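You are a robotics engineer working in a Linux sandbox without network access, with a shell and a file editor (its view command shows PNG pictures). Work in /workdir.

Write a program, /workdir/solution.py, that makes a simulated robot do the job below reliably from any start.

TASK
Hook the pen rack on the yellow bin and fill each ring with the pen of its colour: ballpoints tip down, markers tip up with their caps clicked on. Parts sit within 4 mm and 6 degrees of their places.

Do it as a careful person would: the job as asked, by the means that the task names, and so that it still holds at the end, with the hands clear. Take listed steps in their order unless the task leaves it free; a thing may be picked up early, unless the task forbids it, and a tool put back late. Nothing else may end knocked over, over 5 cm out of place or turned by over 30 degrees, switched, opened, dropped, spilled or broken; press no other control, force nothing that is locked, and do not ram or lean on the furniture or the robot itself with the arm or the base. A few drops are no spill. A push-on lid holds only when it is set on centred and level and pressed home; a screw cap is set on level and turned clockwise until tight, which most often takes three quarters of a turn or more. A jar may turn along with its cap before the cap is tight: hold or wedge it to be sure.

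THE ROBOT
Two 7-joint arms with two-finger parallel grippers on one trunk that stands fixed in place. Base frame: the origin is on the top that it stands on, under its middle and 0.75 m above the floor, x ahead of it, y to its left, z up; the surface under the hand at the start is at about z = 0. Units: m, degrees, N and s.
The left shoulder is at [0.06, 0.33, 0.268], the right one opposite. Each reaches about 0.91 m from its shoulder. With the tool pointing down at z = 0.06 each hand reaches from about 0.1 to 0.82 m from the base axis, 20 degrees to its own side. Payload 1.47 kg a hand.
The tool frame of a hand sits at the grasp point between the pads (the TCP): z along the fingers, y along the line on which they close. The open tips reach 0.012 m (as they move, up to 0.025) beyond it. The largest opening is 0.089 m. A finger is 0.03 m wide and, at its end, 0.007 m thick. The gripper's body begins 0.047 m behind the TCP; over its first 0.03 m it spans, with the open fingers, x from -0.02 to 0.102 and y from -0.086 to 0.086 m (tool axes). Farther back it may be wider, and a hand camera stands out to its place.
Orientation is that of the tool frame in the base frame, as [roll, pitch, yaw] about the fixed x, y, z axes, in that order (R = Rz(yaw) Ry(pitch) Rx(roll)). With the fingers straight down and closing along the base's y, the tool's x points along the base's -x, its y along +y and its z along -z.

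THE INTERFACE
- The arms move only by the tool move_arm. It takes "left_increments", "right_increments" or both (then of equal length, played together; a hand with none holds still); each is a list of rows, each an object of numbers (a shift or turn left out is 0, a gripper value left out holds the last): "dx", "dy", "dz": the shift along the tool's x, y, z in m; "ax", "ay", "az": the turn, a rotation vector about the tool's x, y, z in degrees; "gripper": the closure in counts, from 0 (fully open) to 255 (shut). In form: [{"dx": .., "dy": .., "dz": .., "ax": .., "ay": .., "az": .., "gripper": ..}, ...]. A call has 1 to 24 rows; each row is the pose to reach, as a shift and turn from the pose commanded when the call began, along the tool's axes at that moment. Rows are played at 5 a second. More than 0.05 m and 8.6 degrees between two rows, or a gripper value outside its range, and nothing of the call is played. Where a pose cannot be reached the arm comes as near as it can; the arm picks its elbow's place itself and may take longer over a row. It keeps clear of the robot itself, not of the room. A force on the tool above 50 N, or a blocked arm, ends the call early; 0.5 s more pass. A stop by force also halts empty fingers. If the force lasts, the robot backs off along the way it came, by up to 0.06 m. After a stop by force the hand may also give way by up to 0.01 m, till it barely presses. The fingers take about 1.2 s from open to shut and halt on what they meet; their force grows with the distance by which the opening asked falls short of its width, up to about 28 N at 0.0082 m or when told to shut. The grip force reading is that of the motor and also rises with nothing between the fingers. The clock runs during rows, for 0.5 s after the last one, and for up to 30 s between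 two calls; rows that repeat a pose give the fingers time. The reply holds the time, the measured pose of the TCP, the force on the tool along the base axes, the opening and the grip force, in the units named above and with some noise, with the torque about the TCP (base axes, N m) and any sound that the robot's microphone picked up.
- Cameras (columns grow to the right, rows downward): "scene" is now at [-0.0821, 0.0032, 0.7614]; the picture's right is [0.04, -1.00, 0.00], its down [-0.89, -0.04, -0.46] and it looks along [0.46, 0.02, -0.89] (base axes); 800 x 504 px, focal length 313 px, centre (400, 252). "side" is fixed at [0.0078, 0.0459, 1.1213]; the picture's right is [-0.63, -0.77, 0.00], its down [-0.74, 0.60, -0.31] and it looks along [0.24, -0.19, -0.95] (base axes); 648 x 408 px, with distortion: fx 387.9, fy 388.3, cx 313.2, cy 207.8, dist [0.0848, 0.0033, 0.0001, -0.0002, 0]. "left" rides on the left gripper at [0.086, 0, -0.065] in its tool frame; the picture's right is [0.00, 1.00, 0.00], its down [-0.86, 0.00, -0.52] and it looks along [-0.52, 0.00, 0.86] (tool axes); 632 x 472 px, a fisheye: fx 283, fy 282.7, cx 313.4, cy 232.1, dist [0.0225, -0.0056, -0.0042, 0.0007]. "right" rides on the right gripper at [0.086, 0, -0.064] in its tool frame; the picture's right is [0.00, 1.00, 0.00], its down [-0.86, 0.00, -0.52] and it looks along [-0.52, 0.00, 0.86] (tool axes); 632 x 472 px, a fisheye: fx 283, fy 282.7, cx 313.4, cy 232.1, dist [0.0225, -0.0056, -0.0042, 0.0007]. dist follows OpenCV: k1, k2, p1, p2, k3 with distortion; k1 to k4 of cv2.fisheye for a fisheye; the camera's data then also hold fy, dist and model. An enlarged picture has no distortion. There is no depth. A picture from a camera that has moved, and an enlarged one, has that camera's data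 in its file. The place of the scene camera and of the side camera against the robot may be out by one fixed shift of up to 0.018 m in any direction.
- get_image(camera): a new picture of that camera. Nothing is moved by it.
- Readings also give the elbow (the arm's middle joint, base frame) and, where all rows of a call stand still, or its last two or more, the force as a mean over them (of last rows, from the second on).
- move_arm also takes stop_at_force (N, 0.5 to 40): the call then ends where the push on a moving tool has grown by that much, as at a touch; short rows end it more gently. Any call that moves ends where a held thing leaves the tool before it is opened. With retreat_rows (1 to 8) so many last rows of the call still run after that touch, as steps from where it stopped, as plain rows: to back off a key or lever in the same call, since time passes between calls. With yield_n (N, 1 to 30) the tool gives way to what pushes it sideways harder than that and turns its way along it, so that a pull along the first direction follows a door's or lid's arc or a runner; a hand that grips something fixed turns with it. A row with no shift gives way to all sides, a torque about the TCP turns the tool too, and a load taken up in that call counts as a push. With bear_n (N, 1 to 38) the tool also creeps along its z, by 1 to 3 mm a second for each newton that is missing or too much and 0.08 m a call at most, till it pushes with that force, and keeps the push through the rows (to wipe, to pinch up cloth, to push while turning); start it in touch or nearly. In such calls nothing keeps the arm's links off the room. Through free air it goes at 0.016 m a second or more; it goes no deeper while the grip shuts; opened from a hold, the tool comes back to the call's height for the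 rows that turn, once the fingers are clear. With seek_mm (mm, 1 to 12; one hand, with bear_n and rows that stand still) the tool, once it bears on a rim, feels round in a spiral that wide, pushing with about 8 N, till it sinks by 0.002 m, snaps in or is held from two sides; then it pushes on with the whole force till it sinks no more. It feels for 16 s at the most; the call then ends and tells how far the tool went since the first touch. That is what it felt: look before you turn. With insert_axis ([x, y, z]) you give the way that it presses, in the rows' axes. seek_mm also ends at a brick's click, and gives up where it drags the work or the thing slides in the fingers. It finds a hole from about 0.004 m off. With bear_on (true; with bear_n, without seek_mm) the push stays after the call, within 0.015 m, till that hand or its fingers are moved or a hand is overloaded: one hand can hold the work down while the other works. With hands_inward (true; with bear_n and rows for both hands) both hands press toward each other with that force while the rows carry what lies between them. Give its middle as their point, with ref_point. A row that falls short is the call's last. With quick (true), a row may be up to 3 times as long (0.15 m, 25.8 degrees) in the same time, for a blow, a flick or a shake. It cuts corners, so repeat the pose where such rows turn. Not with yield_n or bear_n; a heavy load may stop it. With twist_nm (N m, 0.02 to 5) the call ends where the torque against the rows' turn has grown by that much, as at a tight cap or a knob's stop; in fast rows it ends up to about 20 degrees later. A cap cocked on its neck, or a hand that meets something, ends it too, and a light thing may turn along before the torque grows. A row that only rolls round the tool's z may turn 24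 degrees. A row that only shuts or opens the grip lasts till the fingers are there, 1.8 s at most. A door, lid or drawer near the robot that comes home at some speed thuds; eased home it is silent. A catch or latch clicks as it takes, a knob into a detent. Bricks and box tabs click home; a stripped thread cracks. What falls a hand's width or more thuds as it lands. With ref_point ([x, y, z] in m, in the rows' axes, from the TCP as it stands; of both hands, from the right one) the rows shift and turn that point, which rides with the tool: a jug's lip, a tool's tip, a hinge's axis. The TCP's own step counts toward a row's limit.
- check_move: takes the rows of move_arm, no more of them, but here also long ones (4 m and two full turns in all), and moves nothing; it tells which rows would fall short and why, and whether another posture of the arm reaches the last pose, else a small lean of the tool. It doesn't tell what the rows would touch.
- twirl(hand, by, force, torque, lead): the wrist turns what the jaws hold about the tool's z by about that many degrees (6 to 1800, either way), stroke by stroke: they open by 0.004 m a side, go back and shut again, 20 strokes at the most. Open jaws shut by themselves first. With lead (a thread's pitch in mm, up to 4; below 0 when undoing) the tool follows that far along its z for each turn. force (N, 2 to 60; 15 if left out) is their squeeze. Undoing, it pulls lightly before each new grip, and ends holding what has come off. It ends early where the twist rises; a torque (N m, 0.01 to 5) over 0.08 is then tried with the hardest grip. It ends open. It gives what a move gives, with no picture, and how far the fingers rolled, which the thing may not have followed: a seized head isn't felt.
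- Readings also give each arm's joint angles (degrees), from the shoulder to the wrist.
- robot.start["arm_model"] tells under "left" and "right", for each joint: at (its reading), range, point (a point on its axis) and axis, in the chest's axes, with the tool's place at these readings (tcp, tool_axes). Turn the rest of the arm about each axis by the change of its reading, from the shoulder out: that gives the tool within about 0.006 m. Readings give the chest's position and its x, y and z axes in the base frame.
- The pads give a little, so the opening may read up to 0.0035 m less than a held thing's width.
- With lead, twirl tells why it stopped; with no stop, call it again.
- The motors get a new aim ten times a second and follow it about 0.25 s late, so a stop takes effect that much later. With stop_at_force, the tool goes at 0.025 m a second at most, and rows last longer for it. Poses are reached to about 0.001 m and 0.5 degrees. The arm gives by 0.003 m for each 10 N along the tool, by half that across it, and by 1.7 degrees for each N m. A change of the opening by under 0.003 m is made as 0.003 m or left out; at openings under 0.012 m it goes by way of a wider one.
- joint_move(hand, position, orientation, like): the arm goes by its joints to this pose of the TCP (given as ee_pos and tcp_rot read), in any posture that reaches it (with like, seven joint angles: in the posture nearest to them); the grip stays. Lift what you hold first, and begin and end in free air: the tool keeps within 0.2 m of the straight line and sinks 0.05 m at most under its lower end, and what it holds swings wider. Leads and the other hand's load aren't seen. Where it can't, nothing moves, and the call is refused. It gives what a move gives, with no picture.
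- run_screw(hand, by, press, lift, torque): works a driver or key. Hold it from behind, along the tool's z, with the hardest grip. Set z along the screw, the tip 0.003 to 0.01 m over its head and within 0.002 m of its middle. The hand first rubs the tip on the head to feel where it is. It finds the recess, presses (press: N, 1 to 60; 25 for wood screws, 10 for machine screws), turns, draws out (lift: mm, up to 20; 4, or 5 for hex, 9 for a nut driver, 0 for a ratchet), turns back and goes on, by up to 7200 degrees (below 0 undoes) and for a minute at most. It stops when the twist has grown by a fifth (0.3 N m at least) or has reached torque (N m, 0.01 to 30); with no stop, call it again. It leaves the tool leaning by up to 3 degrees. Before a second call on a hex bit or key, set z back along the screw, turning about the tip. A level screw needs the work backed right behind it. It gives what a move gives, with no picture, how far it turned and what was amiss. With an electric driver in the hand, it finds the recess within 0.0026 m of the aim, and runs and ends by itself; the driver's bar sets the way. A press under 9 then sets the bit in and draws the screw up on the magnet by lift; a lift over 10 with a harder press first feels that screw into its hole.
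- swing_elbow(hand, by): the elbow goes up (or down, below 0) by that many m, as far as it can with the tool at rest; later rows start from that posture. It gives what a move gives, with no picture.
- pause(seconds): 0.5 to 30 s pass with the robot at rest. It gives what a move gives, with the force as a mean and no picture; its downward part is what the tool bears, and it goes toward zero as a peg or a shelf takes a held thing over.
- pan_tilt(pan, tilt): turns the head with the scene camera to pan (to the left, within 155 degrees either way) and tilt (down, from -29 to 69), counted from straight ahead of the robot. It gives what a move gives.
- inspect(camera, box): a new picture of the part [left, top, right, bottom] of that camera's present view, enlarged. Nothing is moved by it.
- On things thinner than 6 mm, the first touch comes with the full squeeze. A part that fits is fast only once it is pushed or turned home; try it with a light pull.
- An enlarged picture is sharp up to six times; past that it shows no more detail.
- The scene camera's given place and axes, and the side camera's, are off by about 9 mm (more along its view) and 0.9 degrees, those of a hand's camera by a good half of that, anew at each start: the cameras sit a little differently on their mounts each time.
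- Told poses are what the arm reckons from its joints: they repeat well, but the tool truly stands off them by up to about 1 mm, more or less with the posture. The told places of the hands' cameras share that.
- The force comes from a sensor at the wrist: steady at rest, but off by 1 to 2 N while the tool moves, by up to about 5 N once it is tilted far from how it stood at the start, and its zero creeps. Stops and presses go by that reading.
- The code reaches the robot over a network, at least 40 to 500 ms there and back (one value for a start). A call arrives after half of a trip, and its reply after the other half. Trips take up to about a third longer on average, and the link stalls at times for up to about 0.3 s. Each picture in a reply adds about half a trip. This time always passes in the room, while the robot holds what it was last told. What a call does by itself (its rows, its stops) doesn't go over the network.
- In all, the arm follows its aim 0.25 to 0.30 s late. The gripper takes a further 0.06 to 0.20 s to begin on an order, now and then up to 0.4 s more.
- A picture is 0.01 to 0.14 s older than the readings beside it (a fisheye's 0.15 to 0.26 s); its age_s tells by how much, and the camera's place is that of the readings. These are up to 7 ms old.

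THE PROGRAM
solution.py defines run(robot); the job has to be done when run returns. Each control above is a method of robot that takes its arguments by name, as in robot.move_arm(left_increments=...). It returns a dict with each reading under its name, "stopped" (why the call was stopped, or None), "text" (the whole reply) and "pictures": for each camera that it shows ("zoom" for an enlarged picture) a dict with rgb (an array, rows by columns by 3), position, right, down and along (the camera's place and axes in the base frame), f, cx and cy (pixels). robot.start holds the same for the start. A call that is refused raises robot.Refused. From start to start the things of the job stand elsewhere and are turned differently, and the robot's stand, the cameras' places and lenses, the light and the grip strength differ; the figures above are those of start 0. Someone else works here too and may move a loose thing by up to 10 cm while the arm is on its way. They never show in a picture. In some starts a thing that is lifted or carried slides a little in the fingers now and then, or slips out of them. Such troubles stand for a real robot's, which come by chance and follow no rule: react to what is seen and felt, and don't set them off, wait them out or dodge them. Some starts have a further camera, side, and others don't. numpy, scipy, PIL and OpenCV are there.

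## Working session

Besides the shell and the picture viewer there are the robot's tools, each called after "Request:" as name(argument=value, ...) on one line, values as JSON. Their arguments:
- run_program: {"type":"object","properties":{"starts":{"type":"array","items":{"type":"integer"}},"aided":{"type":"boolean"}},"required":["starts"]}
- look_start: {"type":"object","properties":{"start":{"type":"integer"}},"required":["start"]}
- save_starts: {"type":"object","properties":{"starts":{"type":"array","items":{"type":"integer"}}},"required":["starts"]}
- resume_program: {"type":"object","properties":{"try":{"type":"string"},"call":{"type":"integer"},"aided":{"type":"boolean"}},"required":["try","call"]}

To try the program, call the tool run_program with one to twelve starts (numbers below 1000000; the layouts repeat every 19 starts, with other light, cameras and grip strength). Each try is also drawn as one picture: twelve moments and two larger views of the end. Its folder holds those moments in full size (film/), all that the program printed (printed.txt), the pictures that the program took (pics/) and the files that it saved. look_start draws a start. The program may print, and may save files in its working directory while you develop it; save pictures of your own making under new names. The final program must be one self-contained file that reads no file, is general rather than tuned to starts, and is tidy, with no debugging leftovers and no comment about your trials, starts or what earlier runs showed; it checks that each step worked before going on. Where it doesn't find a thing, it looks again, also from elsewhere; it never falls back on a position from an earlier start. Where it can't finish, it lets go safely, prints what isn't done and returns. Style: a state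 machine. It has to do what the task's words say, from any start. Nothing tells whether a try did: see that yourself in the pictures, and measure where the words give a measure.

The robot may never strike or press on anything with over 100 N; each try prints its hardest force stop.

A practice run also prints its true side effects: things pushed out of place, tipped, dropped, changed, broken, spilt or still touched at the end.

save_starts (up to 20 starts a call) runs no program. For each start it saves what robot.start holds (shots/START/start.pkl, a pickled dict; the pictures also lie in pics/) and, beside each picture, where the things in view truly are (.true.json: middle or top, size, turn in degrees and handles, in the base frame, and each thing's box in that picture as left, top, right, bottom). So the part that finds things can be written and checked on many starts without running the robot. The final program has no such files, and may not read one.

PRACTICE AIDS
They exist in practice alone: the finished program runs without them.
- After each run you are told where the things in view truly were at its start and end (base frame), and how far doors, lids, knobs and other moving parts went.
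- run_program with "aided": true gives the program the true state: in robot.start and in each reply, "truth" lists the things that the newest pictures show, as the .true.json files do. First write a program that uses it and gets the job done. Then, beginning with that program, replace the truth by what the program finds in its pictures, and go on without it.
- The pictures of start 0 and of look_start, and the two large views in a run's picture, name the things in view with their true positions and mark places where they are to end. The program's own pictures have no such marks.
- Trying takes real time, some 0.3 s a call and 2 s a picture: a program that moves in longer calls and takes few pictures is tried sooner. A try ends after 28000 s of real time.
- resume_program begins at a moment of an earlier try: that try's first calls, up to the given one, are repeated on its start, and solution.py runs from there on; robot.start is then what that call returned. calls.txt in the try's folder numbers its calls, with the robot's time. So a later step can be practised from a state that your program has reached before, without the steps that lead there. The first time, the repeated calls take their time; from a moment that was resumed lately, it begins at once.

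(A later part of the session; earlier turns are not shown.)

```bash
cd /workdir; ls -la . src dev exp; wc -l src/*.py; cat src/a_head.py src/b_arm.py
```

```text
.:
total 92
drwxr-xr-x  9 agent agent  4096 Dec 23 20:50 .
drwxr-xr-x 22 root  root   4096 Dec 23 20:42 ..
drwxr-xr-x  2 agent agent  4096 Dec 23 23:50 dev
drwxr-xr-x  2 agent agent  4096 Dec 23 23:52 exp
drwxr-xr-x  2 agent agent  4096 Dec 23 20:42 pics
drwxr-xr-x 18 agent agent  4096 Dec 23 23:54 runs
drwxr-xr-x 61 agent agent  4096 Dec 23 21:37 shots
-rw-r--r--  1 agent agent 53916 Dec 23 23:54 solution.py
drwxr-xr-x  2 agent agent  4096 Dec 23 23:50 src
drwxr-xr-x  3 agent agent  4096 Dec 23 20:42 start0

dev:
total 10192
drwxr-xr-x 2 agent agent    4096 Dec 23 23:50 .
drwxr-xr-x 9 agent agent    4096 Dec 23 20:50 ..
-rw-r--r-- 1 agent agent    4232 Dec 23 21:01 ba.py
-rw-r--r-- 1 agent agent      71 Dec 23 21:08 build.sh
-rw-r--r-- 1 agent agent     346 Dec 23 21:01 cal006.pkl
-rw-r--r-- 1 agent agent    1938 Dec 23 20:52 cam.py
-rw-r--r-- 1 agent agent    2382 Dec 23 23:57 feas.py
-rw-r--r-- 1 agent agent    6262 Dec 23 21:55 fing.pkl
-rw-r--r-- 1 agent agent    1327 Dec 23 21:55 fing.py
-rw-r--r-- 1 agent agent    1167 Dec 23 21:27 fing2.py
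-rw-r--r-- 1 agent agent    2940 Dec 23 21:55 fing3.py
-rw-r--r-- 1 agent agent     681 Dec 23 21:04 kin0.py
-rw-r--r-- 1 agent agent    1454 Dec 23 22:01 lib.py
-rw-r--r-- 1 agent agent   25297 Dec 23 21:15 libx.py
-rw-r--r-- 1 agent agent     344 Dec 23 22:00 logs.py
-rw-r--r-- 1 agent agent  968814 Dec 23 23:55 m.png
-rw-r--r-- 1 agent agent 3541328 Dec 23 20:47 m1.png
-rw-r--r-- 1 agent agent 2276572 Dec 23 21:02 m2.png
-rw-r--r-- 1 agent agent 3473718 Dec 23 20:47 m3.png
-rw-r--r-- 1 agent agent    1832 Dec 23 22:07 mktruth.py
-rw-r--r-- 1 agent agent     831 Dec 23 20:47 mont.py
-rw-r--r-- 1 agent agent     977 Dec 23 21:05 ov.py
-rw-r--r-- 1 agent agent     598 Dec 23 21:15 t1.py
-rw-r--r-- 1 agent agent    1107 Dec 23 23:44 t10.py
-rw-r--r-- 1 agent agent     320 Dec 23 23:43 t11.py
-rw-r--r-- 1 agent agent     767 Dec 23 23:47 t12.py
-rw-r--r-- 1 agent agent     992 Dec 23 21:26 t2.py
-rw-r--r-- 1 agent agent    1204 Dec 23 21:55 t3.py
-rw-r--r-- 1 agent agent     676 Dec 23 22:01 t4.py
-rw-r--r-- 1 agent agent    3068 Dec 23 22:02 t5.py
-rw-r--r-- 1 agent agent     711 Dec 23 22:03 t6.py
-rw-r--r-- 1 agent agent    1382 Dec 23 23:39 t7.py
-rw-r--r-- 1 agent agent     942 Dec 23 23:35 t8.py
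-rw-r--r-- 1 agent agent     841 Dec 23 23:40 t9.py
-rw-r--r-- 1 agent agent   11647 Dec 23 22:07 truth.pkl

exp:
total 44
drwxr-xr-x 2 agent agent 4096 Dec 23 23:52 .
drwxr-xr-x 9 agent agent 4096 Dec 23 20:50 ..
-rw-r--r-- 1 agent agent 3936 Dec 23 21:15 common.py
-rw-r--r-- 1 agent agent 2128 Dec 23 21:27 e1.py
-rw-r--r-- 1 agent agent 2680 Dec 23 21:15 e2.py
-rw-r--r-- 1 agent agent 1323 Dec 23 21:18 e3.py
-rw-r--r-- 1 agent agent 1386 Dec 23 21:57 e4.py
-rw-r--r-- 1 agent agent 1016 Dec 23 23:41 e5.py
-rw-r--r-- 1 agent agent 1141 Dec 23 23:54 e6.py
-rw-r--r-- 1 agent agent 1105 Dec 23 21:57 harness.py
-rw-r--r-- 1 agent agent 3232 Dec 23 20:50 lib0.py

src:
total 100
drwxr-xr-x 2 agent agent  4096 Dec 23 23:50 .
drwxr-xr-x 9 agent agent  4096 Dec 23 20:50 ..
-rw-r--r-- 1 agent agent  2346 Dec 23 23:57 a_head.py
-rw-r--r-- 1 agent agent  7059 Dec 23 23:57 b_arm.py
-rw-r--r-- 1 agent agent 13141 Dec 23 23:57 c_body.py
-rw-r--r-- 1 agent agent  6397 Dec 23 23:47 d_fit.py
-rw-r--r-- 1 agent agent  2360 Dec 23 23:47 e_eyes.py
-rw-r--r-- 1 agent agent 13433 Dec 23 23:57 f_things.py
-rw-r--r-- 1 agent agent  4584 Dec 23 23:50 g_table.py
-rw-r--r-- 1 agent agent  4091 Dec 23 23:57 h_moves.py
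-rw-r--r-- 1 agent agent 23668 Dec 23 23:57 i_job.py
   85 src/a_head.py
  117 src/b_arm.py
  252 src/c_body.py
  116 src/d_fit.py
   45 src/e_eyes.py
  222 src/f_things.py
   88 src/g_table.py
   86 src/h_moves.py
  466 src/i_job.py
 1477 total
"""Hook the pen rack on the yellow bin, stand each pen in the ring of its colour and cap the open markers."""
import copy
import itertools
import math
import time
from collections import Counter, namedtuple

import cv2
import numpy as np
from scipy.ndimage import gaussian_filter, gaussian_filter1d
from scipy.sparse.csgraph import dijkstra
from scipy.spatial import cKDTree
from scipy.spatial.transform import Rotation

HANDS = ("left", "right")
UP = np.array([0.0, 0.0, 1.0])


class Trouble(Exception):
    """A step did not work; the state machine decides how to go on."""


# ---------------------------------------------------------------- geometry

def unit(vector):
    return np.asarray(vector, float) / np.linalg.norm(vector)


def heading(degrees):
    return np.array([math.cos(math.radians(degrees)), math.sin(math.radians(degrees)), 0.0])


def bearing(vector):
    return math.degrees(math.atan2(vector[1], vector[0]))


def wrap(degrees):
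    return (degrees + 180) % 360 - 180


def turn(axis, degrees):
    return Rotation.from_euler(axis, degrees, degrees=True).as_matrix()


def pose(position, rotation=np.eye(3)):
    matrix = np.eye(4)
    matrix[:3, :3], matrix[:3, 3] = rotation, position
    return matrix


def level_pose(x, y, z, yaw):
    return pose([x, y, z], turn("z", yaw))


def shifted(matrix, shift):
    return pose(matrix[:3, 3] + shift, matrix[:3, :3])


def carry(matrix, points):
    """Points given in the frame `matrix`, in the frame around it."""
    return np.asarray(points) @ matrix[:3, :3].T + matrix[:3, 3]


def carry_balls(matrix, balls):
    return np.c_[carry(matrix, balls[:, :3]), balls[:, 3]]


def inverse(matrix):
    return pose(-matrix[:3, :3].T @ matrix[:3, 3], matrix[:3, :3].T)


def gap(one, other):
    """Distance and angle between two poses."""
    angle = Rotation.from_matrix(one[:3, :3].T @ other[:3, :3]).magnitude()
    return np.linalg.norm(one[:3, 3] - other[:3, 3]), math.degrees(angle)


def fingers_down(yaw, lean=0.0):
    """Tool axes with the camera side toward `yaw` and the wrist leant that way by `lean`."""
    return turn("z", yaw) @ turn("y", lean) @ np.diag([1.0, -1.0, -1.0])


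def standing(point, azimuth):
    """A frame on the point with its x axis up and its z axis toward the azimuth."""
    return pose(point, turn("z", azimuth + 180) @ turn("y", -90))


# ---------------------------------------------------------------- the arms' shape and kinematics

def row_of_balls(start, end, radius, count):
    return [(*point, radius) for point in np.linspace(start, end, count)]


# Balls (x, y, z, radius) that fill each link of the right arm, from its shoulder, with all joints at zero.
# The left arm is its mirror image.
LINK_BALLS = {
    0: row_of_balls((0, 0, -0.25), (0, 0, -0.1), 0.056, 4),
    1: [(0, 0, -0.05, 0.052), (0, 0, 0, 0.052), (0, 0.04, 0, 0.052)],
    2: [(0, 0.092, 0, 0.054), (0, 0.1, 0.06, 0.048), (0, 0.07, 0.12, 0.05), (0, 0, 0.14, 0.052), (0, 0, 0.19, 0.048)],
    3: [(0.01, 0, 0.24, 0.048), (0.0525, 0, 0.293, 0.05), (0.0525, -0.04, 0.293, 0.048)],
    4: [(0.0525, -0.08, 0.293, 0.048), (0.015, -0.085, 0.335, 0.042), (-0.02, -0.05, 0.38, 0.044), (-0.025, 0, 0.42, 0.046)],
    5: [(-0.025, 0, 0.47, 0.044), (-0.025, 0.015, 0.52, 0.044), (-0.025, 0.045, 0.575, 0.04), (-0.025, 0.05, 0.6355, 0.046)],
    6: [(-0.025, -0.01, 0.6355, 0.046), (-0.065, -0.005, 0.6355, 0.044), (-0.101, 0, 0.635, 0.046), (-0.101, 0, 0.69, 0.046)],
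}
# The gripper's body, its camera and its plug, in tool axes.
PALM_BALLS = ([(0, 0, -0.16, 0.046), (0.093, 0, -0.082, 0.021), (0.07, 0, -0.101, 0.011), (0.05, 0, -0.114, 0.011), (0.003, 0, -0.068, 0.024)]
              + [(x, side * y, z, radius) for side in (-1, 1) for x, y, z, radius in
                 ((0.003, 0.028, -0.068, 0.024), (-0.008, 0.039, -0.058, 0.012), (0.014, 0.039, -0.058, 0.012), (0, 0.02, -0.095, 0.031),
                  (0, 0.011, -0.125, 0.037), (-0.043, 0.008, -0.095, 0.016), (-0.043, 0.008, -0.11, 0.016))])
# The mast that carries the head, in the base frame.
MAST_BALLS = np.array(row_of_balls((0, 0, 0.04), (-0.125, 0, 0.7), 0.025, 17) + row_of_balls((-0.07, 0, 0.08), (0.06, 0, 0.08), 0.028, 4)
                      + [(0, 0, 0.02, 0.045), (-0.1, 0, 0.77, 0.07)])
FULL_OPENING = 0.0888
CAMERA_MOUNT = pose([0.0864, 0.0, -0.0645], turn("y", -31.12) @ turn("z", 90))


def fingertip_reach(opening):
    """How far the tips stand beyond the TCP: the fingers swing on links."""
    return math.sqrt(0.055 ** 2 - (opening / 2 - 0.009) ** 2) - 0.030


def gripper_balls(opening):
    tip, half = fingertip_reach(opening), opening / 2
    balls = list(PALM_BALLS)
    for side in (-1, 1):
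        balls += [(x, side * (half + 0.0035), tip - 0.004, 0.004) for x in (-0.011, 0, 0.011)]
        balls += [(x, side * (half + 0.007), tip - back, 0.008) for x in (-0.008, 0.008) for back in (0.017, 0.033)]
        balls += [(0, side * (half + 0.014), tip - 0.05, 0.014), (0, side * (half + 0.037), tip - 0.067, 0.013)]
    return np.array(balls)


class Chain:
    """One arm's kinematics, for many postures (rows of seven radians) at once."""

    def __init__(self, model, chest):
        self.axes = np.array([unit(axis) for axis in model["axis"]])
        self.points = np.array(model["point"]) + chest
        self.known_at = np.radians(model["at"])
        self.low, self.high = (np.radians(model["range"]) + np.radians([6, -6])).T
        self.tool_then = pose(np.array(model["tcp"]) + chest, Rotation.from_matrix(np.array(model["tool_axes"]).T).as_matrix())
        self.shoulder = self.points[1]
        self.skew = np.array([np.cross(np.eye(3), axis) for axis in self.axes])
        upright = self.links(np.zeros((1, 7)))[0]
        self.ball_link = np.array([link for link, balls in LINK_BALLS.items() for _ in balls])
        balls = np.array([ball for balls in LINK_BALLS.values() for ball in balls]) * [1, np.sign(self.axes[0, 2]), 1, 1]
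        self.ball_radii = balls[:, 3]
        self.ball_points = np.array([carry(inverse(upright[link]), self.shoulder + ball[:3]) for link, ball in zip(self.ball_link, balls)])

    def links(self, postures):
        """How each link has moved since the model's posture: an array of postures x 8 x 4 x 4."""
        angles = (postures - self.known_at)[:, :, None, None]
        spins = np.eye(3) + np.sin(angles) * self.skew + (1 - np.cos(angles)) * (self.skew @ self.skew)
        moves = np.tile(np.eye(4), (len(postures), 8, 1, 1))
        moves[:, 1:, :3, :3] = spins
        moves[:, 1:, :3, 3] = self.points - np.einsum("njab,jb->nja", spins, self.points)
        for link in range(2, 8):
            moves[:, link] = moves[:, link - 1] @ moves[:, link]
        return moves

    def tool(self, postures):
        return self.links(postures)[:, 7] @ self.tool_then

    def balls(self, postures, tool_balls):
        """Middles (postures x balls x 3) and radii of the arm's balls, followed by those that ride on the tool."""
        moves = self.links(postures)
        own, tools = moves[:, self.ball_link], moves[:, 7] @ self.tool_then
        arm = np.einsum("nsab,sb->nsa", own[:, :, :3, :3], self.ball_points) + own[:, :, :3, 3]
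        hand = np.einsum("nab,sb->nsa", tools[:, :3, :3], tool_balls[:, :3]) + tools[:, None, :3, 3]
        return np.concatenate([arm, hand], axis=1), np.r_[self.ball_radii, tool_balls[:, 3]]

    def slopes(self, moves):
        """The tool's shift and (scaled) turn for each joint's turn: postures x 7 x 6."""
        axes = np.einsum("njab,jb->nja", moves[:, :7, :3, :3], self.axes)
        points = np.einsum("njab,jb->nja", moves[:, :7, :3, :3], self.points) + moves[:, :7, :3, 3]
        tcp = (moves[:, 7] @ self.tool_then)[:, None, :3, 3]
        return np.concatenate([np.cross(axes, tcp - points), 0.25 * axes], axis=2)

    def awkwardness(self, postures):
        """Zero for an easy posture; grows toward a joint's limit or a singular posture."""
        to_limit = np.minimum(postures - self.low, self.high - postures)
        weakest = np.linalg.svd(self.slopes(self.links(postures)), compute_uv=False)[:, -1]
        return (np.maximum(0, 1 - to_limit / 0.35) ** 2).sum(axis=1) + 3 * np.maximum(0, 1 - weakest / 0.07) ** 2

    def solve(self, targets, seeds, rounds=40):
        """Postures near the seeds that put the tool at the targets, and which of them do."""
        postures = np.clip(seeds, self.low, self.high)
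        targets = np.broadcast_to(targets, (len(postures), 4, 4))
        solved = np.zeros(len(postures), bool)
        for _ in range(rounds):
            open_rows = np.flatnonzero(~solved)
            if not len(open_rows):
                break
            moves = self.links(postures[open_rows])
            tools, wanted = moves[:, 7] @ self.tool_then, targets[open_rows]
            twist = Rotation.from_matrix(wanted[:, :3, :3] @ tools[:, :3, :3].transpose(0, 2, 1)).as_rotvec()
            miss = np.c_[wanted[:, :3, 3] - tools[:, :3, 3], 0.25 * twist]
            solved[open_rows] = np.linalg.norm(miss, axis=1) < 5e-4
            slopes = self.slopes(moves)
            step = (slopes @ np.linalg.solve(slopes.transpose(0, 2, 1) @ slopes + 4e-4 * np.eye(6), miss[:, :, None]))[:, :, 0]
            step /= np.maximum(1, np.abs(step).max(axis=1, keepdims=True) / 0.5)
            postures[open_rows] = np.clip(postures[open_rows] + step, self.low, self.high)
        return postures, solved
```

```bash
cd /workdir; cat src/c_body.py
```

```text
# ---------------------------------------------------------------- moving the robot

def grip_counts(opening):
    return int(round(np.clip(255 * (1 - opening / FULL_OPENING), 0, 255)))


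class Body:
    """The robot's controls, and its latest readings."""

    def __init__(self, robot):
        self.robot = robot
        self.reading = robot.start
        chest = np.array(robot.start["chest position"])
        self.chains = {hand: Chain(robot.start["arm_model"][hand], chest) for hand in HANDS}
        self.aims = {hand: self.pose(hand) for hand in HANDS}
        self.views = dict(robot.start["pictures"])

    def act(self, control, **arguments):
        try:
            reply = getattr(self.robot, control)(**arguments)
        except self.robot.Refused as refusal:
            raise Trouble(f"{control} was refused: {refusal}") from None
        if "left_ee_pos" in reply:
            self.reading = reply
        self.views.update(reply.get("pictures") or {})
        return reply

    def pose(self, hand):
        return pose(self.reading[f"{hand}_ee_pos"], turn("xyz", self.reading[f"{hand}_tcp_rot"]))

    def posture(self, hand):
        return np.radians(self.reading[f"{hand}_joint angles"])

    def opening(self, hand):
        return self.reading[f"{hand}_gripper_width"]

    def force(self, hand):
        return np.array(self.reading.get(f"{hand}_mean force", self.reading[f"{hand}_contact_force"]))

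    def play(self, hand, rows, **options):
        return self.act("move_arm", **{f"{hand}_increments": rows}, **options)

    def glide(self, hand, target, stride=0.03, opening=None, rest=0, **options):
        """Move the tool in a straight line; `rest` rows at the end let it settle."""
        change = inverse(self.aims[hand]) @ target
        shift, twist = change[:3, 3], Rotation.from_matrix(change[:3, :3]).as_rotvec(degrees=True)
        count = min(24 - rest, max(1, math.ceil(np.linalg.norm(shift) / stride), math.ceil(np.linalg.norm(twist) / 7.5)))
        grip = {} if opening is None else {"gripper": grip_counts(opening)}
        rows = [dict(zip(("dx", "dy", "dz", "ax", "ay", "az"), (np.r_[shift, twist] * min(row / count, 1)).tolist()), **grip)
                for row in range(1, count + rest + 1)]
        reply = self.play(hand, rows, **options)
        distance, angle = gap(self.pose(hand), target)
        self.aims[hand] = target
        if reply["stopped"]:
            self.aims[hand] = shifted(target, self.pose(hand)[:3, 3] - target[:3, 3])
        if angle > 2.5 or distance > 0.004 and not reply["stopped"]:
            self.aims[hand] = self.pose(hand)
        return reply

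    def go(self, hand, target, **options):
        """A glide that has to arrive."""
        self.glide(hand, target, **options)
        distance, angle = gap(self.pose(hand), target)
        if distance > 0.004 or angle > 2.5:
            raise Trouble(f"the {hand} hand stopped {distance * 1000:.0f} mm and {angle:.0f} degrees short")

    def rise(self, hand, height, **options):
        self.glide(hand, shifted(self.aims[hand], UP * height), **options)

    def set_opening(self, hand, opening):
        self.play(hand, [{"gripper": grip_counts(opening)}] * 2)
        return self.opening(hand)

    def swing(self, hand, posture):
        """Go by the joints to a nearby posture."""
        target = self.chains[hand].tool(posture[None])[0]
        self.act("joint_move", hand=hand, position=target[:3, 3].tolist(), like=np.degrees(posture).tolist(),
                 orientation=Rotation.from_matrix(target[:3, :3]).as_euler("xyz", degrees=True).tolist())
        self.aims[hand] = target
        if gap(self.pose(hand), target)[0] > 0.02:
            self.aims[hand] = self.pose(hand)
            raise Trouble(f"the {hand} arm was stopped on its way")


# ---------------------------------------------------------------- planning round the things in the room

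Box = namedtuple("Box", "frame half rounding")
Plan = namedtuple("Plan", "cost hand choice posture")
NO_BALLS = np.zeros((0, 4))
CLUTTER_HEIGHT = 0.06
UNSEEN_HEIGHT = 0.27
TALL_MARGIN = 0.02
TRAVEL_MARGIN = 0.012


def solids_of(thing, place):
    return [Box(place @ pose(np.add(low, high) / 2), np.subtract(high, low) / 2, thing.rounding) for low, high in thing.boxes]


def distance_to_box(points, solid):
    beyond = np.abs((points - solid.frame[:3, 3]) @ solid.frame[:3, :3]) - solid.half
    return np.linalg.norm(np.maximum(beyond, 0), axis=-1) + np.minimum(beyond.max(axis=-1), 0) - solid.rounding


def least_gap(middles, radii, others, other_radii):
    squares = (middles ** 2).sum(-1)[..., :, None] + (others ** 2).sum(-1)[..., None, :] - 2 * middles @ np.swapaxes(others, -1, -2)
    return (np.sqrt(np.maximum(squares, 0)) - radii[:, None] - other_radii).min(axis=(-1, -2))


class Planner:
    """Finds postures and paths that keep clear of the table, the known things and the robot itself."""

    def __init__(self, body):
        self.body = body
        self.solids = []
        self.seen_around = None
        self.tall = None
        self.load = NO_BALLS
        self.parked = {}
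        self.random = np.random.default_rng(0)

    def carried(self, hand):
        return np.vstack([gripper_balls(self.body.opening(hand)), self.load])

    def room_clearance(self, middles, radii):
        clear = np.where(middles[..., 2] < radii - 0.0005, 0, 1.0)
        for solid in self.solids:
            clear = np.minimum(clear, distance_to_box(middles, solid))
        if self.tall is not None:
            aside = self.tall.query(middles[..., :2], distance_upper_bound=0.2)[0]
            clear = np.minimum(clear, np.hypot(aside, np.maximum(0, middles[..., 2] - UNSEEN_HEIGHT)) - TALL_MARGIN)
        return clear - radii

    def room_for(self, paths, tool_balls):
        """The least room that each path (a list of the tool's poses) leaves to balls that ride on the tool."""
        paths = np.asarray(paths)
        middles = np.einsum("kmab,sb->kmsa", paths[..., :3, :3], tool_balls[:, :3]) + paths[:, :, None, :3, 3]
        return self.room_clearance(middles, tool_balls[:, 3]).min(axis=(1, 2))

    def clutter_height(self, middles):
        """How high unlisted things may reach: low where the table has been looked over, high elsewhere."""
        if self.seen_around is None:
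            return UNSEEN_HEIGHT
        distance = np.linalg.norm(middles[..., :2] - self.seen_around[:2], axis=-1)
        return np.interp(distance, (0.5, 0.65), (CLUTTER_HEIGHT, UNSEEN_HEIGHT))

    def clearance(self, hand, postures, tool_balls, other_posture=None, travelling=False):
        """The least room left to the tool by the things, to the arm by the things, and to both by the robot."""
        chain, other = self.body.chains[hand], HANDS[hand == "left"]
        middles, radii = chain.balls(postures, tool_balls)
        link = np.r_[chain.ball_link, np.full(len(tool_balls), 7)]
        room = self.room_clearance(middles, radii)
        over_clutter = np.minimum(room, middles[..., 2] - radii - self.clutter_height(middles))
        tool = (over_clutter if travelling else room)[:, link == 7].min(axis=1)
        arm = over_clutter[:, (link >= 3) & (link < 7)].min(axis=1)
        other_posture = self.body.posture(other) if other_posture is None else other_posture
        others, other_radii = self.body.chains[other].balls(other_posture[None], np.array(PALM_BALLS + [(0, 0, -0.01, 0.06)]))
        fixed = np.vstack([np.c_[others[0], other_radii], MAST_BALLS])
        own = least_gap(middles[:, link > 1], radii[link > 1], fixed[:, :3], fixed[:, 3])
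        for inner, outer in ((link <= 1, link >= 4), (link == 2, link >= 5), (link == 3, link >= 6), (link == 4, link == 7)):
            own = np.minimum(own, least_gap(middles[:, inner], radii[inner], middles[:, outer], radii[outer]))
        return tool, arm, own

    def seeds(self, hand, count):
        chain = self.body.chains[hand]
        seeds = self.random.uniform(chain.low, chain.high, (count, 7))
        seeds[:, 1], seeds[:, 3] = self.random.uniform(-0.7, 1.2, count), self.random.uniform(1.0, 2.8, count)
        seeds[:, [0, 2, 4]] *= 0.7
        return seeds

    def plans(self, hand, choices, tool_balls, tries=24):
        """The best posture to begin each choice in. A choice is a list of poses that the tool glides through;
        the first is in free air. Choices that can't be done are left out."""
        chain, now = self.body.chains[hand], self.body.posture(hand)
        choices = np.asarray(choices)
        which = np.repeat(np.flatnonzero(self.room_for(choices, tool_balls) > 0), tries)
        postures = self.seeds(hand, len(which))
        postures[::tries] = now
        first, cost = None, np.zeros(len(which))
        for step in range(choices.shape[1]):
            if not len(which):
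                return []
            before = postures
            postures, good = chain.solve(choices[which, step], before)
            first = postures if step == 0 else first
            good &= (step == 0) | (np.abs(postures - before).max(axis=1) < 0.9)
            which, postures, first, cost = which[good], postures[good], first[good], cost[good]
            tool, arm, own = self.clearance(hand, postures, tool_balls, self.parked.get(HANDS[hand == "left"]))
            cost = cost + (chain.awkwardness(postures) + 2 * np.maximum(0, 1 - own / 0.05) ** 2 + np.maximum(0, 1 - arm / 0.08) ** 2
                           + np.maximum(0, 1 - tool / 0.02) ** 2 * 0.3) * 3 / choices.shape[1]
            good = (arm > 0.015) & (own > 0.008)
            which, postures, first, cost = which[good], postures[good], first[good], cost[good]
        elbows = np.einsum("nab,b->na", chain.links(first)[:, 3], np.r_[chain.points[3], 1])
        cost = cost + 0.06 * np.abs(first - now).sum(axis=1) + 2 * (0.57 - elbows[:, 2])
        best = {}
        for index in np.argsort(cost):
            best.setdefault(which[index], Plan(cost[index], hand, int(which[index]), first[index]))
        return list(best.values())

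    def is_clear(self, hand, start, end):
        """Whether the straight way between two postures is free. Where an end is tight, the way may be as tight near it."""
        share = np.linspace(0, 1, max(4, int(np.abs(end - start).max() / 0.04)))
        tool, arm, own = self.clearance(hand, start + share[:, None] * (end - start), self.carried(hand), travelling=True)
        for room, wanted in ((tool, TRAVEL_MARGIN), (arm, 0.025), (own, 0.015)):
            allowed = np.minimum(wanted, np.minimum(room[0] + 0.15 * share, room[-1] + 0.15 * (1 - share)) - 0.003)
            if (room < allowed).any():
                return False
        return True

    def way(self, hand, goal):
        """Postures that lead to the goal: the shortest free chain among random ones between here and there."""
        chain, start = self.body.chains[hand], self.body.posture(hand)
        if self.is_clear(hand, start, goal):
            return [goal]
        shares = self.random.uniform(-0.3, 1.3, (1500, 1)).clip(0, 1)
        vias = (start + shares * (goal - start) + self.random.normal(0, 1, (1500, 7)) * self.random.uniform(0.1, 0.8, (1500, 1))).clip(chain.low, chain.high)
        tool, arm, own = self.clearance(hand, vias, self.carried(hand), travelling=True)
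        vias = vias[(tool > 0.03) & (arm > 0.04) & (own > 0.025) & (chain.tool(vias)[:, 2, 3] < 0.65) & (chain.awkwardness(vias) < 1.5)]
        stops = np.vstack([start, goal, vias[:250]])
        lengths = np.linalg.norm((stops[:, None] - stops) * [1, 1, 1, 1, 0.7, 0.7, 0.3], axis=2)
        lengths, free = lengths + 0.15 * lengths ** 2 + 0.6, set()
        for _ in range(500):
            toward = dijkstra(lengths, indices=1, return_predecessors=True)[1]
            route = [0]
            while toward[route[-1]] >= 0:
                route.append(toward[route[-1]])
            if route[-1] != 1:
                break
            for leg in zip(route, route[1:]):
                if leg not in free and not self.is_clear(hand, *stops[list(leg)]):
                    lengths[leg] = lengths[leg[::-1]] = np.inf
                    break
                free.add(leg)
            else:
                return list(stops[route[1:]])
        raise Trouble(f"no free way for the {hand} arm")

    def travel(self, hand, goal):
        """Swing to the goal in stretches short enough for the arm to keep to the planned way."""
        for _ in range(4):
            for end in self.way(hand, goal):
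                start = self.body.posture(hand)
                for posture in np.linspace(start, end, 1 + math.ceil(np.abs(end - start)[:6].max() / 1.3 + 1e-6))[1:]:
                    self.body.swing(hand, posture)
                    trace("swing", hand, np.round(np.degrees(self.body.posture(hand) - posture)), self.body.reading["time"])
                if np.abs(self.body.posture(hand) - end).max() > 0.35:
                    break
            if np.all(np.less(gap(self.body.pose(hand), self.body.chains[hand].tool(goal[None])[0]), (0.01, 3))):
                return
        raise Trouble(f"the {hand} arm did not take the planned posture")
```

```bash
cd /workdir; cat src/d_fit.py src/e_eyes.py
```

```text
# ---------------------------------------------------------------- pictures, and fitting outlines to them

class Picture:
    """A picture with its camera's pose (axes right, down, along) and the balls that may hide things in it."""

    def __init__(self, data, frame=None, blinds=NO_BALLS):
        self.data = data
        axes = Rotation.from_matrix(np.column_stack([data["right"], data["down"], data["along"]])).as_matrix()
        self.frame = pose(data["position"], axes) if frame is None else frame
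        self.eye = self.frame[:3, 3]
        self.blinds = blinds[np.linalg.norm(blinds[:, :3] - self.eye, axis=1) > blinds[:, 3] + 0.02]
        self.colours = np.log(cv2.GaussianBlur(data["rgb"].astype(np.float32), (0, 0), 0.6) + 15)
        self.focal, self.centre = np.array([data["f"], data.get("fy", data["f"])]), np.array([data["cx"], data["cy"]])
        if data.get("model") == "fisheye":
            self.angles = np.linspace(0, 1.08, 600)
            self.radii = self.angles * np.polyval([*data["dist"][::-1], 1], self.angles ** 2)
        else:
            self.angles = np.linspace(0, 1.2, 1200)
            self.radii = np.tan(self.angles)

    def behind(self, balls):
        """The same picture, knowing that these balls hide things too."""
        picture = copy.copy(self)
        picture.blinds = np.vstack([self.blinds, balls])
        return picture

    def project(self, points):
        local = (points - self.eye) @ self.frame[:3, :3]
        off_axis = np.hypot(local[..., 0], local[..., 1]) + 1e-9
        radii = np.interp(np.arctan2(off_axis, local[..., 2]), self.angles, self.radii, right=9.0)
        return self.centre + self.focal * local[..., :2] * (radii / off_axis)[..., None]

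    def rays(self, pixels):
        flat = (pixels - self.centre) / self.focal
        radii = np.linalg.norm(flat, axis=-1, keepdims=True) + 1e-9
        angles = np.interp(radii, self.radii, self.angles)
        return np.concatenate([flat / radii * np.sin(angles), np.cos(angles)], axis=-1) @ self.frame[:3, :3].T

    def frames(self, points):
        pixels = self.project(points)
        return ((pixels > 2) & (pixels < np.array(self.colours.shape[1::-1]) - 3)).all(axis=-1)

    def shows(self, points):
        distances = np.linalg.norm(points - self.eye, axis=-1, keepdims=True)
        toward = self.blinds[:, :3] - self.eye
        along = (points - self.eye) @ toward.T / distances
        hidden = (along > 0) & (along < distances) & ((toward ** 2).sum(axis=1) - along ** 2 < self.blinds[:, 3] ** 2)
        return self.frames(points) & ~hidden.any(axis=-1)

    def sample(self, points):
        """Logarithmic colours at a two-dimensional array of points."""
        return cv2.remap(self.colours, self.project(points).astype(np.float32), None, cv2.INTER_LINEAR, borderMode=cv2.BORDER_REPLICATE)


def units(vectors):
    return vectors / (np.linalg.norm(vectors, axis=-1, keepdims=True) + 1e-12)


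def strokes(segments, spacing):
    """Points along straight segments, each followed by the segment's direction."""
    rows = []
    for start, end in np.asarray(segments, float):
        count = max(2, round(np.linalg.norm(end - start) / spacing))
        rows += [np.r_[start + (end - start) * (step + 0.5) / count, unit(end - start)] for step in range(count)]
    return np.array(rows)


def best_step(strength, slopes, middle, spread, random):
    """The step that puts most outline points on strong edges, by a narrowing random search."""
    mean, rows = np.zeros(len(spread)), np.arange(len(strength))
    for _ in range(12):
        steps = random.multivariate_normal(mean, spread, 500)
        columns = np.clip(np.rint(steps @ slopes.T).astype(int) + strength.shape[1] // 2, 0, strength.shape[1] - 1)
        scores = strength[rows, columns].mean(axis=1) - 0.002 * ((steps + middle) ** 2).sum(axis=1)
        elite = steps[np.argsort(-scores)[:40]]
        mean, spread = elite.mean(axis=0), 0.75 * np.atleast_2d(np.cov(elite.T)) + 0.25 * spread
    return mean


def fit(pictures, outline, frame, doubts, reach, pivot=np.eye(4), sharpness=0.0003):
    """Move `frame` so that the thing's outline lies on the pictures' edges, looking `reach` far for them.

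    `outline(eye)` gives points and their directions along the edges, in the thing's frame. `doubts` tells how far off
    the three shifts and three turns (degrees) of its `pivot` may be. Gives the pose and the share of the outline found."""
    scale = np.r_[doubts[:3], np.radians(doubts[3:])]
    free, random = np.flatnonzero(scale), np.random.default_rng(0)
    moved, found = np.zeros(len(free)), 0.0
    for blur in np.geomspace(max(reach / 8, sharpness), sharpness, 5):
        strength, slopes = [], []
        for picture in pictures:
            eye = carry(inverse(frame), picture.eye)
            points, along = np.hsplit(outline(eye), 2)
            seen = picture.shows(carry(frame, points))
            points, across = points[seen], units(np.cross(along, points - eye))[seen]
            if len(points):
                pitch = np.maximum(blur, 0.8 * np.linalg.norm(points - eye, axis=1, keepdims=True) / picture.focal[0]) / 5
                colours = picture.sample(carry(frame, points[:, None] + np.arange(-60, 61)[:, None] * (pitch * across)[:, None]))
                change = np.linalg.norm(gaussian_filter1d(colours, 3, axis=1, order=1), axis=2) * 7.5
                strength.append(gaussian_filter1d(change / (change + 0.3), 3, axis=1))
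                points, across = carry(inverse(pivot), points), across @ pivot[:3, :3]
                slopes.append((np.c_[across, np.cross(points, across)] * scale)[:, free] / pitch)
        if sum(map(len, strength)) < 12:
            return frame, 0.0
        strength, slopes = np.vstack(strength), np.vstack(slopes)
        strength -= np.median(strength, axis=1, keepdims=True)
        spread = np.linalg.inv(np.eye(len(free)) + slopes.T @ slopes / len(slopes) / 25 ** 2)
        step = best_step(strength, slopes, moved, spread, random)
        moved += step
        change = np.zeros(6)
        change[free] = step * scale[free]
        frame = frame @ pivot @ pose(change[:3], Rotation.from_rotvec(change[3:]).as_matrix()) @ inverse(pivot)
        columns = np.clip(np.rint(slopes @ step).astype(int) + 60, 0, 120)
        found = np.mean(strength[np.arange(len(columns)), columns] > 0.1)
    return frame, found


# ---------------------------------------------------------------- the cameras

# Outline of an open finger as its hand's camera sees it, in tool axes (mm).
FINGER_EDGES = np.array([[(15.5, 46.9, 10.5), (15.7, 50.4, 10.4)], [(16.2, 50.9, 9.0), (16.6, 50.7, -3.0)],
                         [(8.9, 57.4, -13.3), (9.0, 57.3, -24.3)], [(10.0, 44.4, 10.9), (-10.0, 44.4, 10.9)],
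                         [(-13.6, 44.4, 8.0), (-13.8, 44.4, -20.0)], [(13.3, 60.4, -35.7), (9.5, 64.1, -35.5)]]) / 1000


class Eyes:
    """Takes pictures, and knows where the hands' cameras really sit."""

    def __init__(self, body):
        self.body = body
        self.mounts = {hand: CAMERA_MOUNT for hand in HANDS}

    def calibrate(self, hand, data):
        """Find the camera's place on the hand from where it sees the open fingers."""
        fingers = strokes(np.vstack([FINGER_EDGES, FINGER_EDGES * [1, -1, 1]]), 0.001)
        tool, found = fit([Picture(data, CAMERA_MOUNT)], lambda eye: fingers, np.eye(4), (0.004, 0.004, 0.007, 0.35, 0.35, 0.35), 0.015)
        if found > 0.75:
            self.mounts[hand] = inverse(tool) @ CAMERA_MOUNT
        return found > 0.75

    def blinds(self):
        balls = [MAST_BALLS]
        for hand, chain in self.body.chains.items():
            middles, radii = chain.balls(self.body.posture(hand)[None], np.zeros((0, 4)))
            balls += [np.c_[middles[0], radii], carry_balls(self.body.pose(hand), gripper_balls(self.body.opening(hand)))]
        return np.vstack(balls)

    def look(self, camera, around=None):
        """A new picture; with `around`, enlarged to the part that shows these points."""
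        frame = None
        if camera in HANDS:
            self.body.act("pause", seconds=0.5)
            frame = self.body.pose(camera) @ self.mounts[camera]
        if around is None:
            return Picture(self.body.act("get_image", camera=camera)["pictures"][camera], frame, self.blinds())
        whole = Picture(self.body.views[camera], frame)
        pixels, size = whole.project(around), np.array(whole.colours.shape[1::-1])
        low = np.clip(pixels.min(axis=0) - 12, 0, size - 60)
        high = np.clip(pixels.max(axis=0) + 12, low + 60, size)
        return Picture(self.body.act("inspect", camera=camera, box=[int(edge) for edge in (*low, *high)])["pictures"]["zoom"], frame, self.blinds())
```

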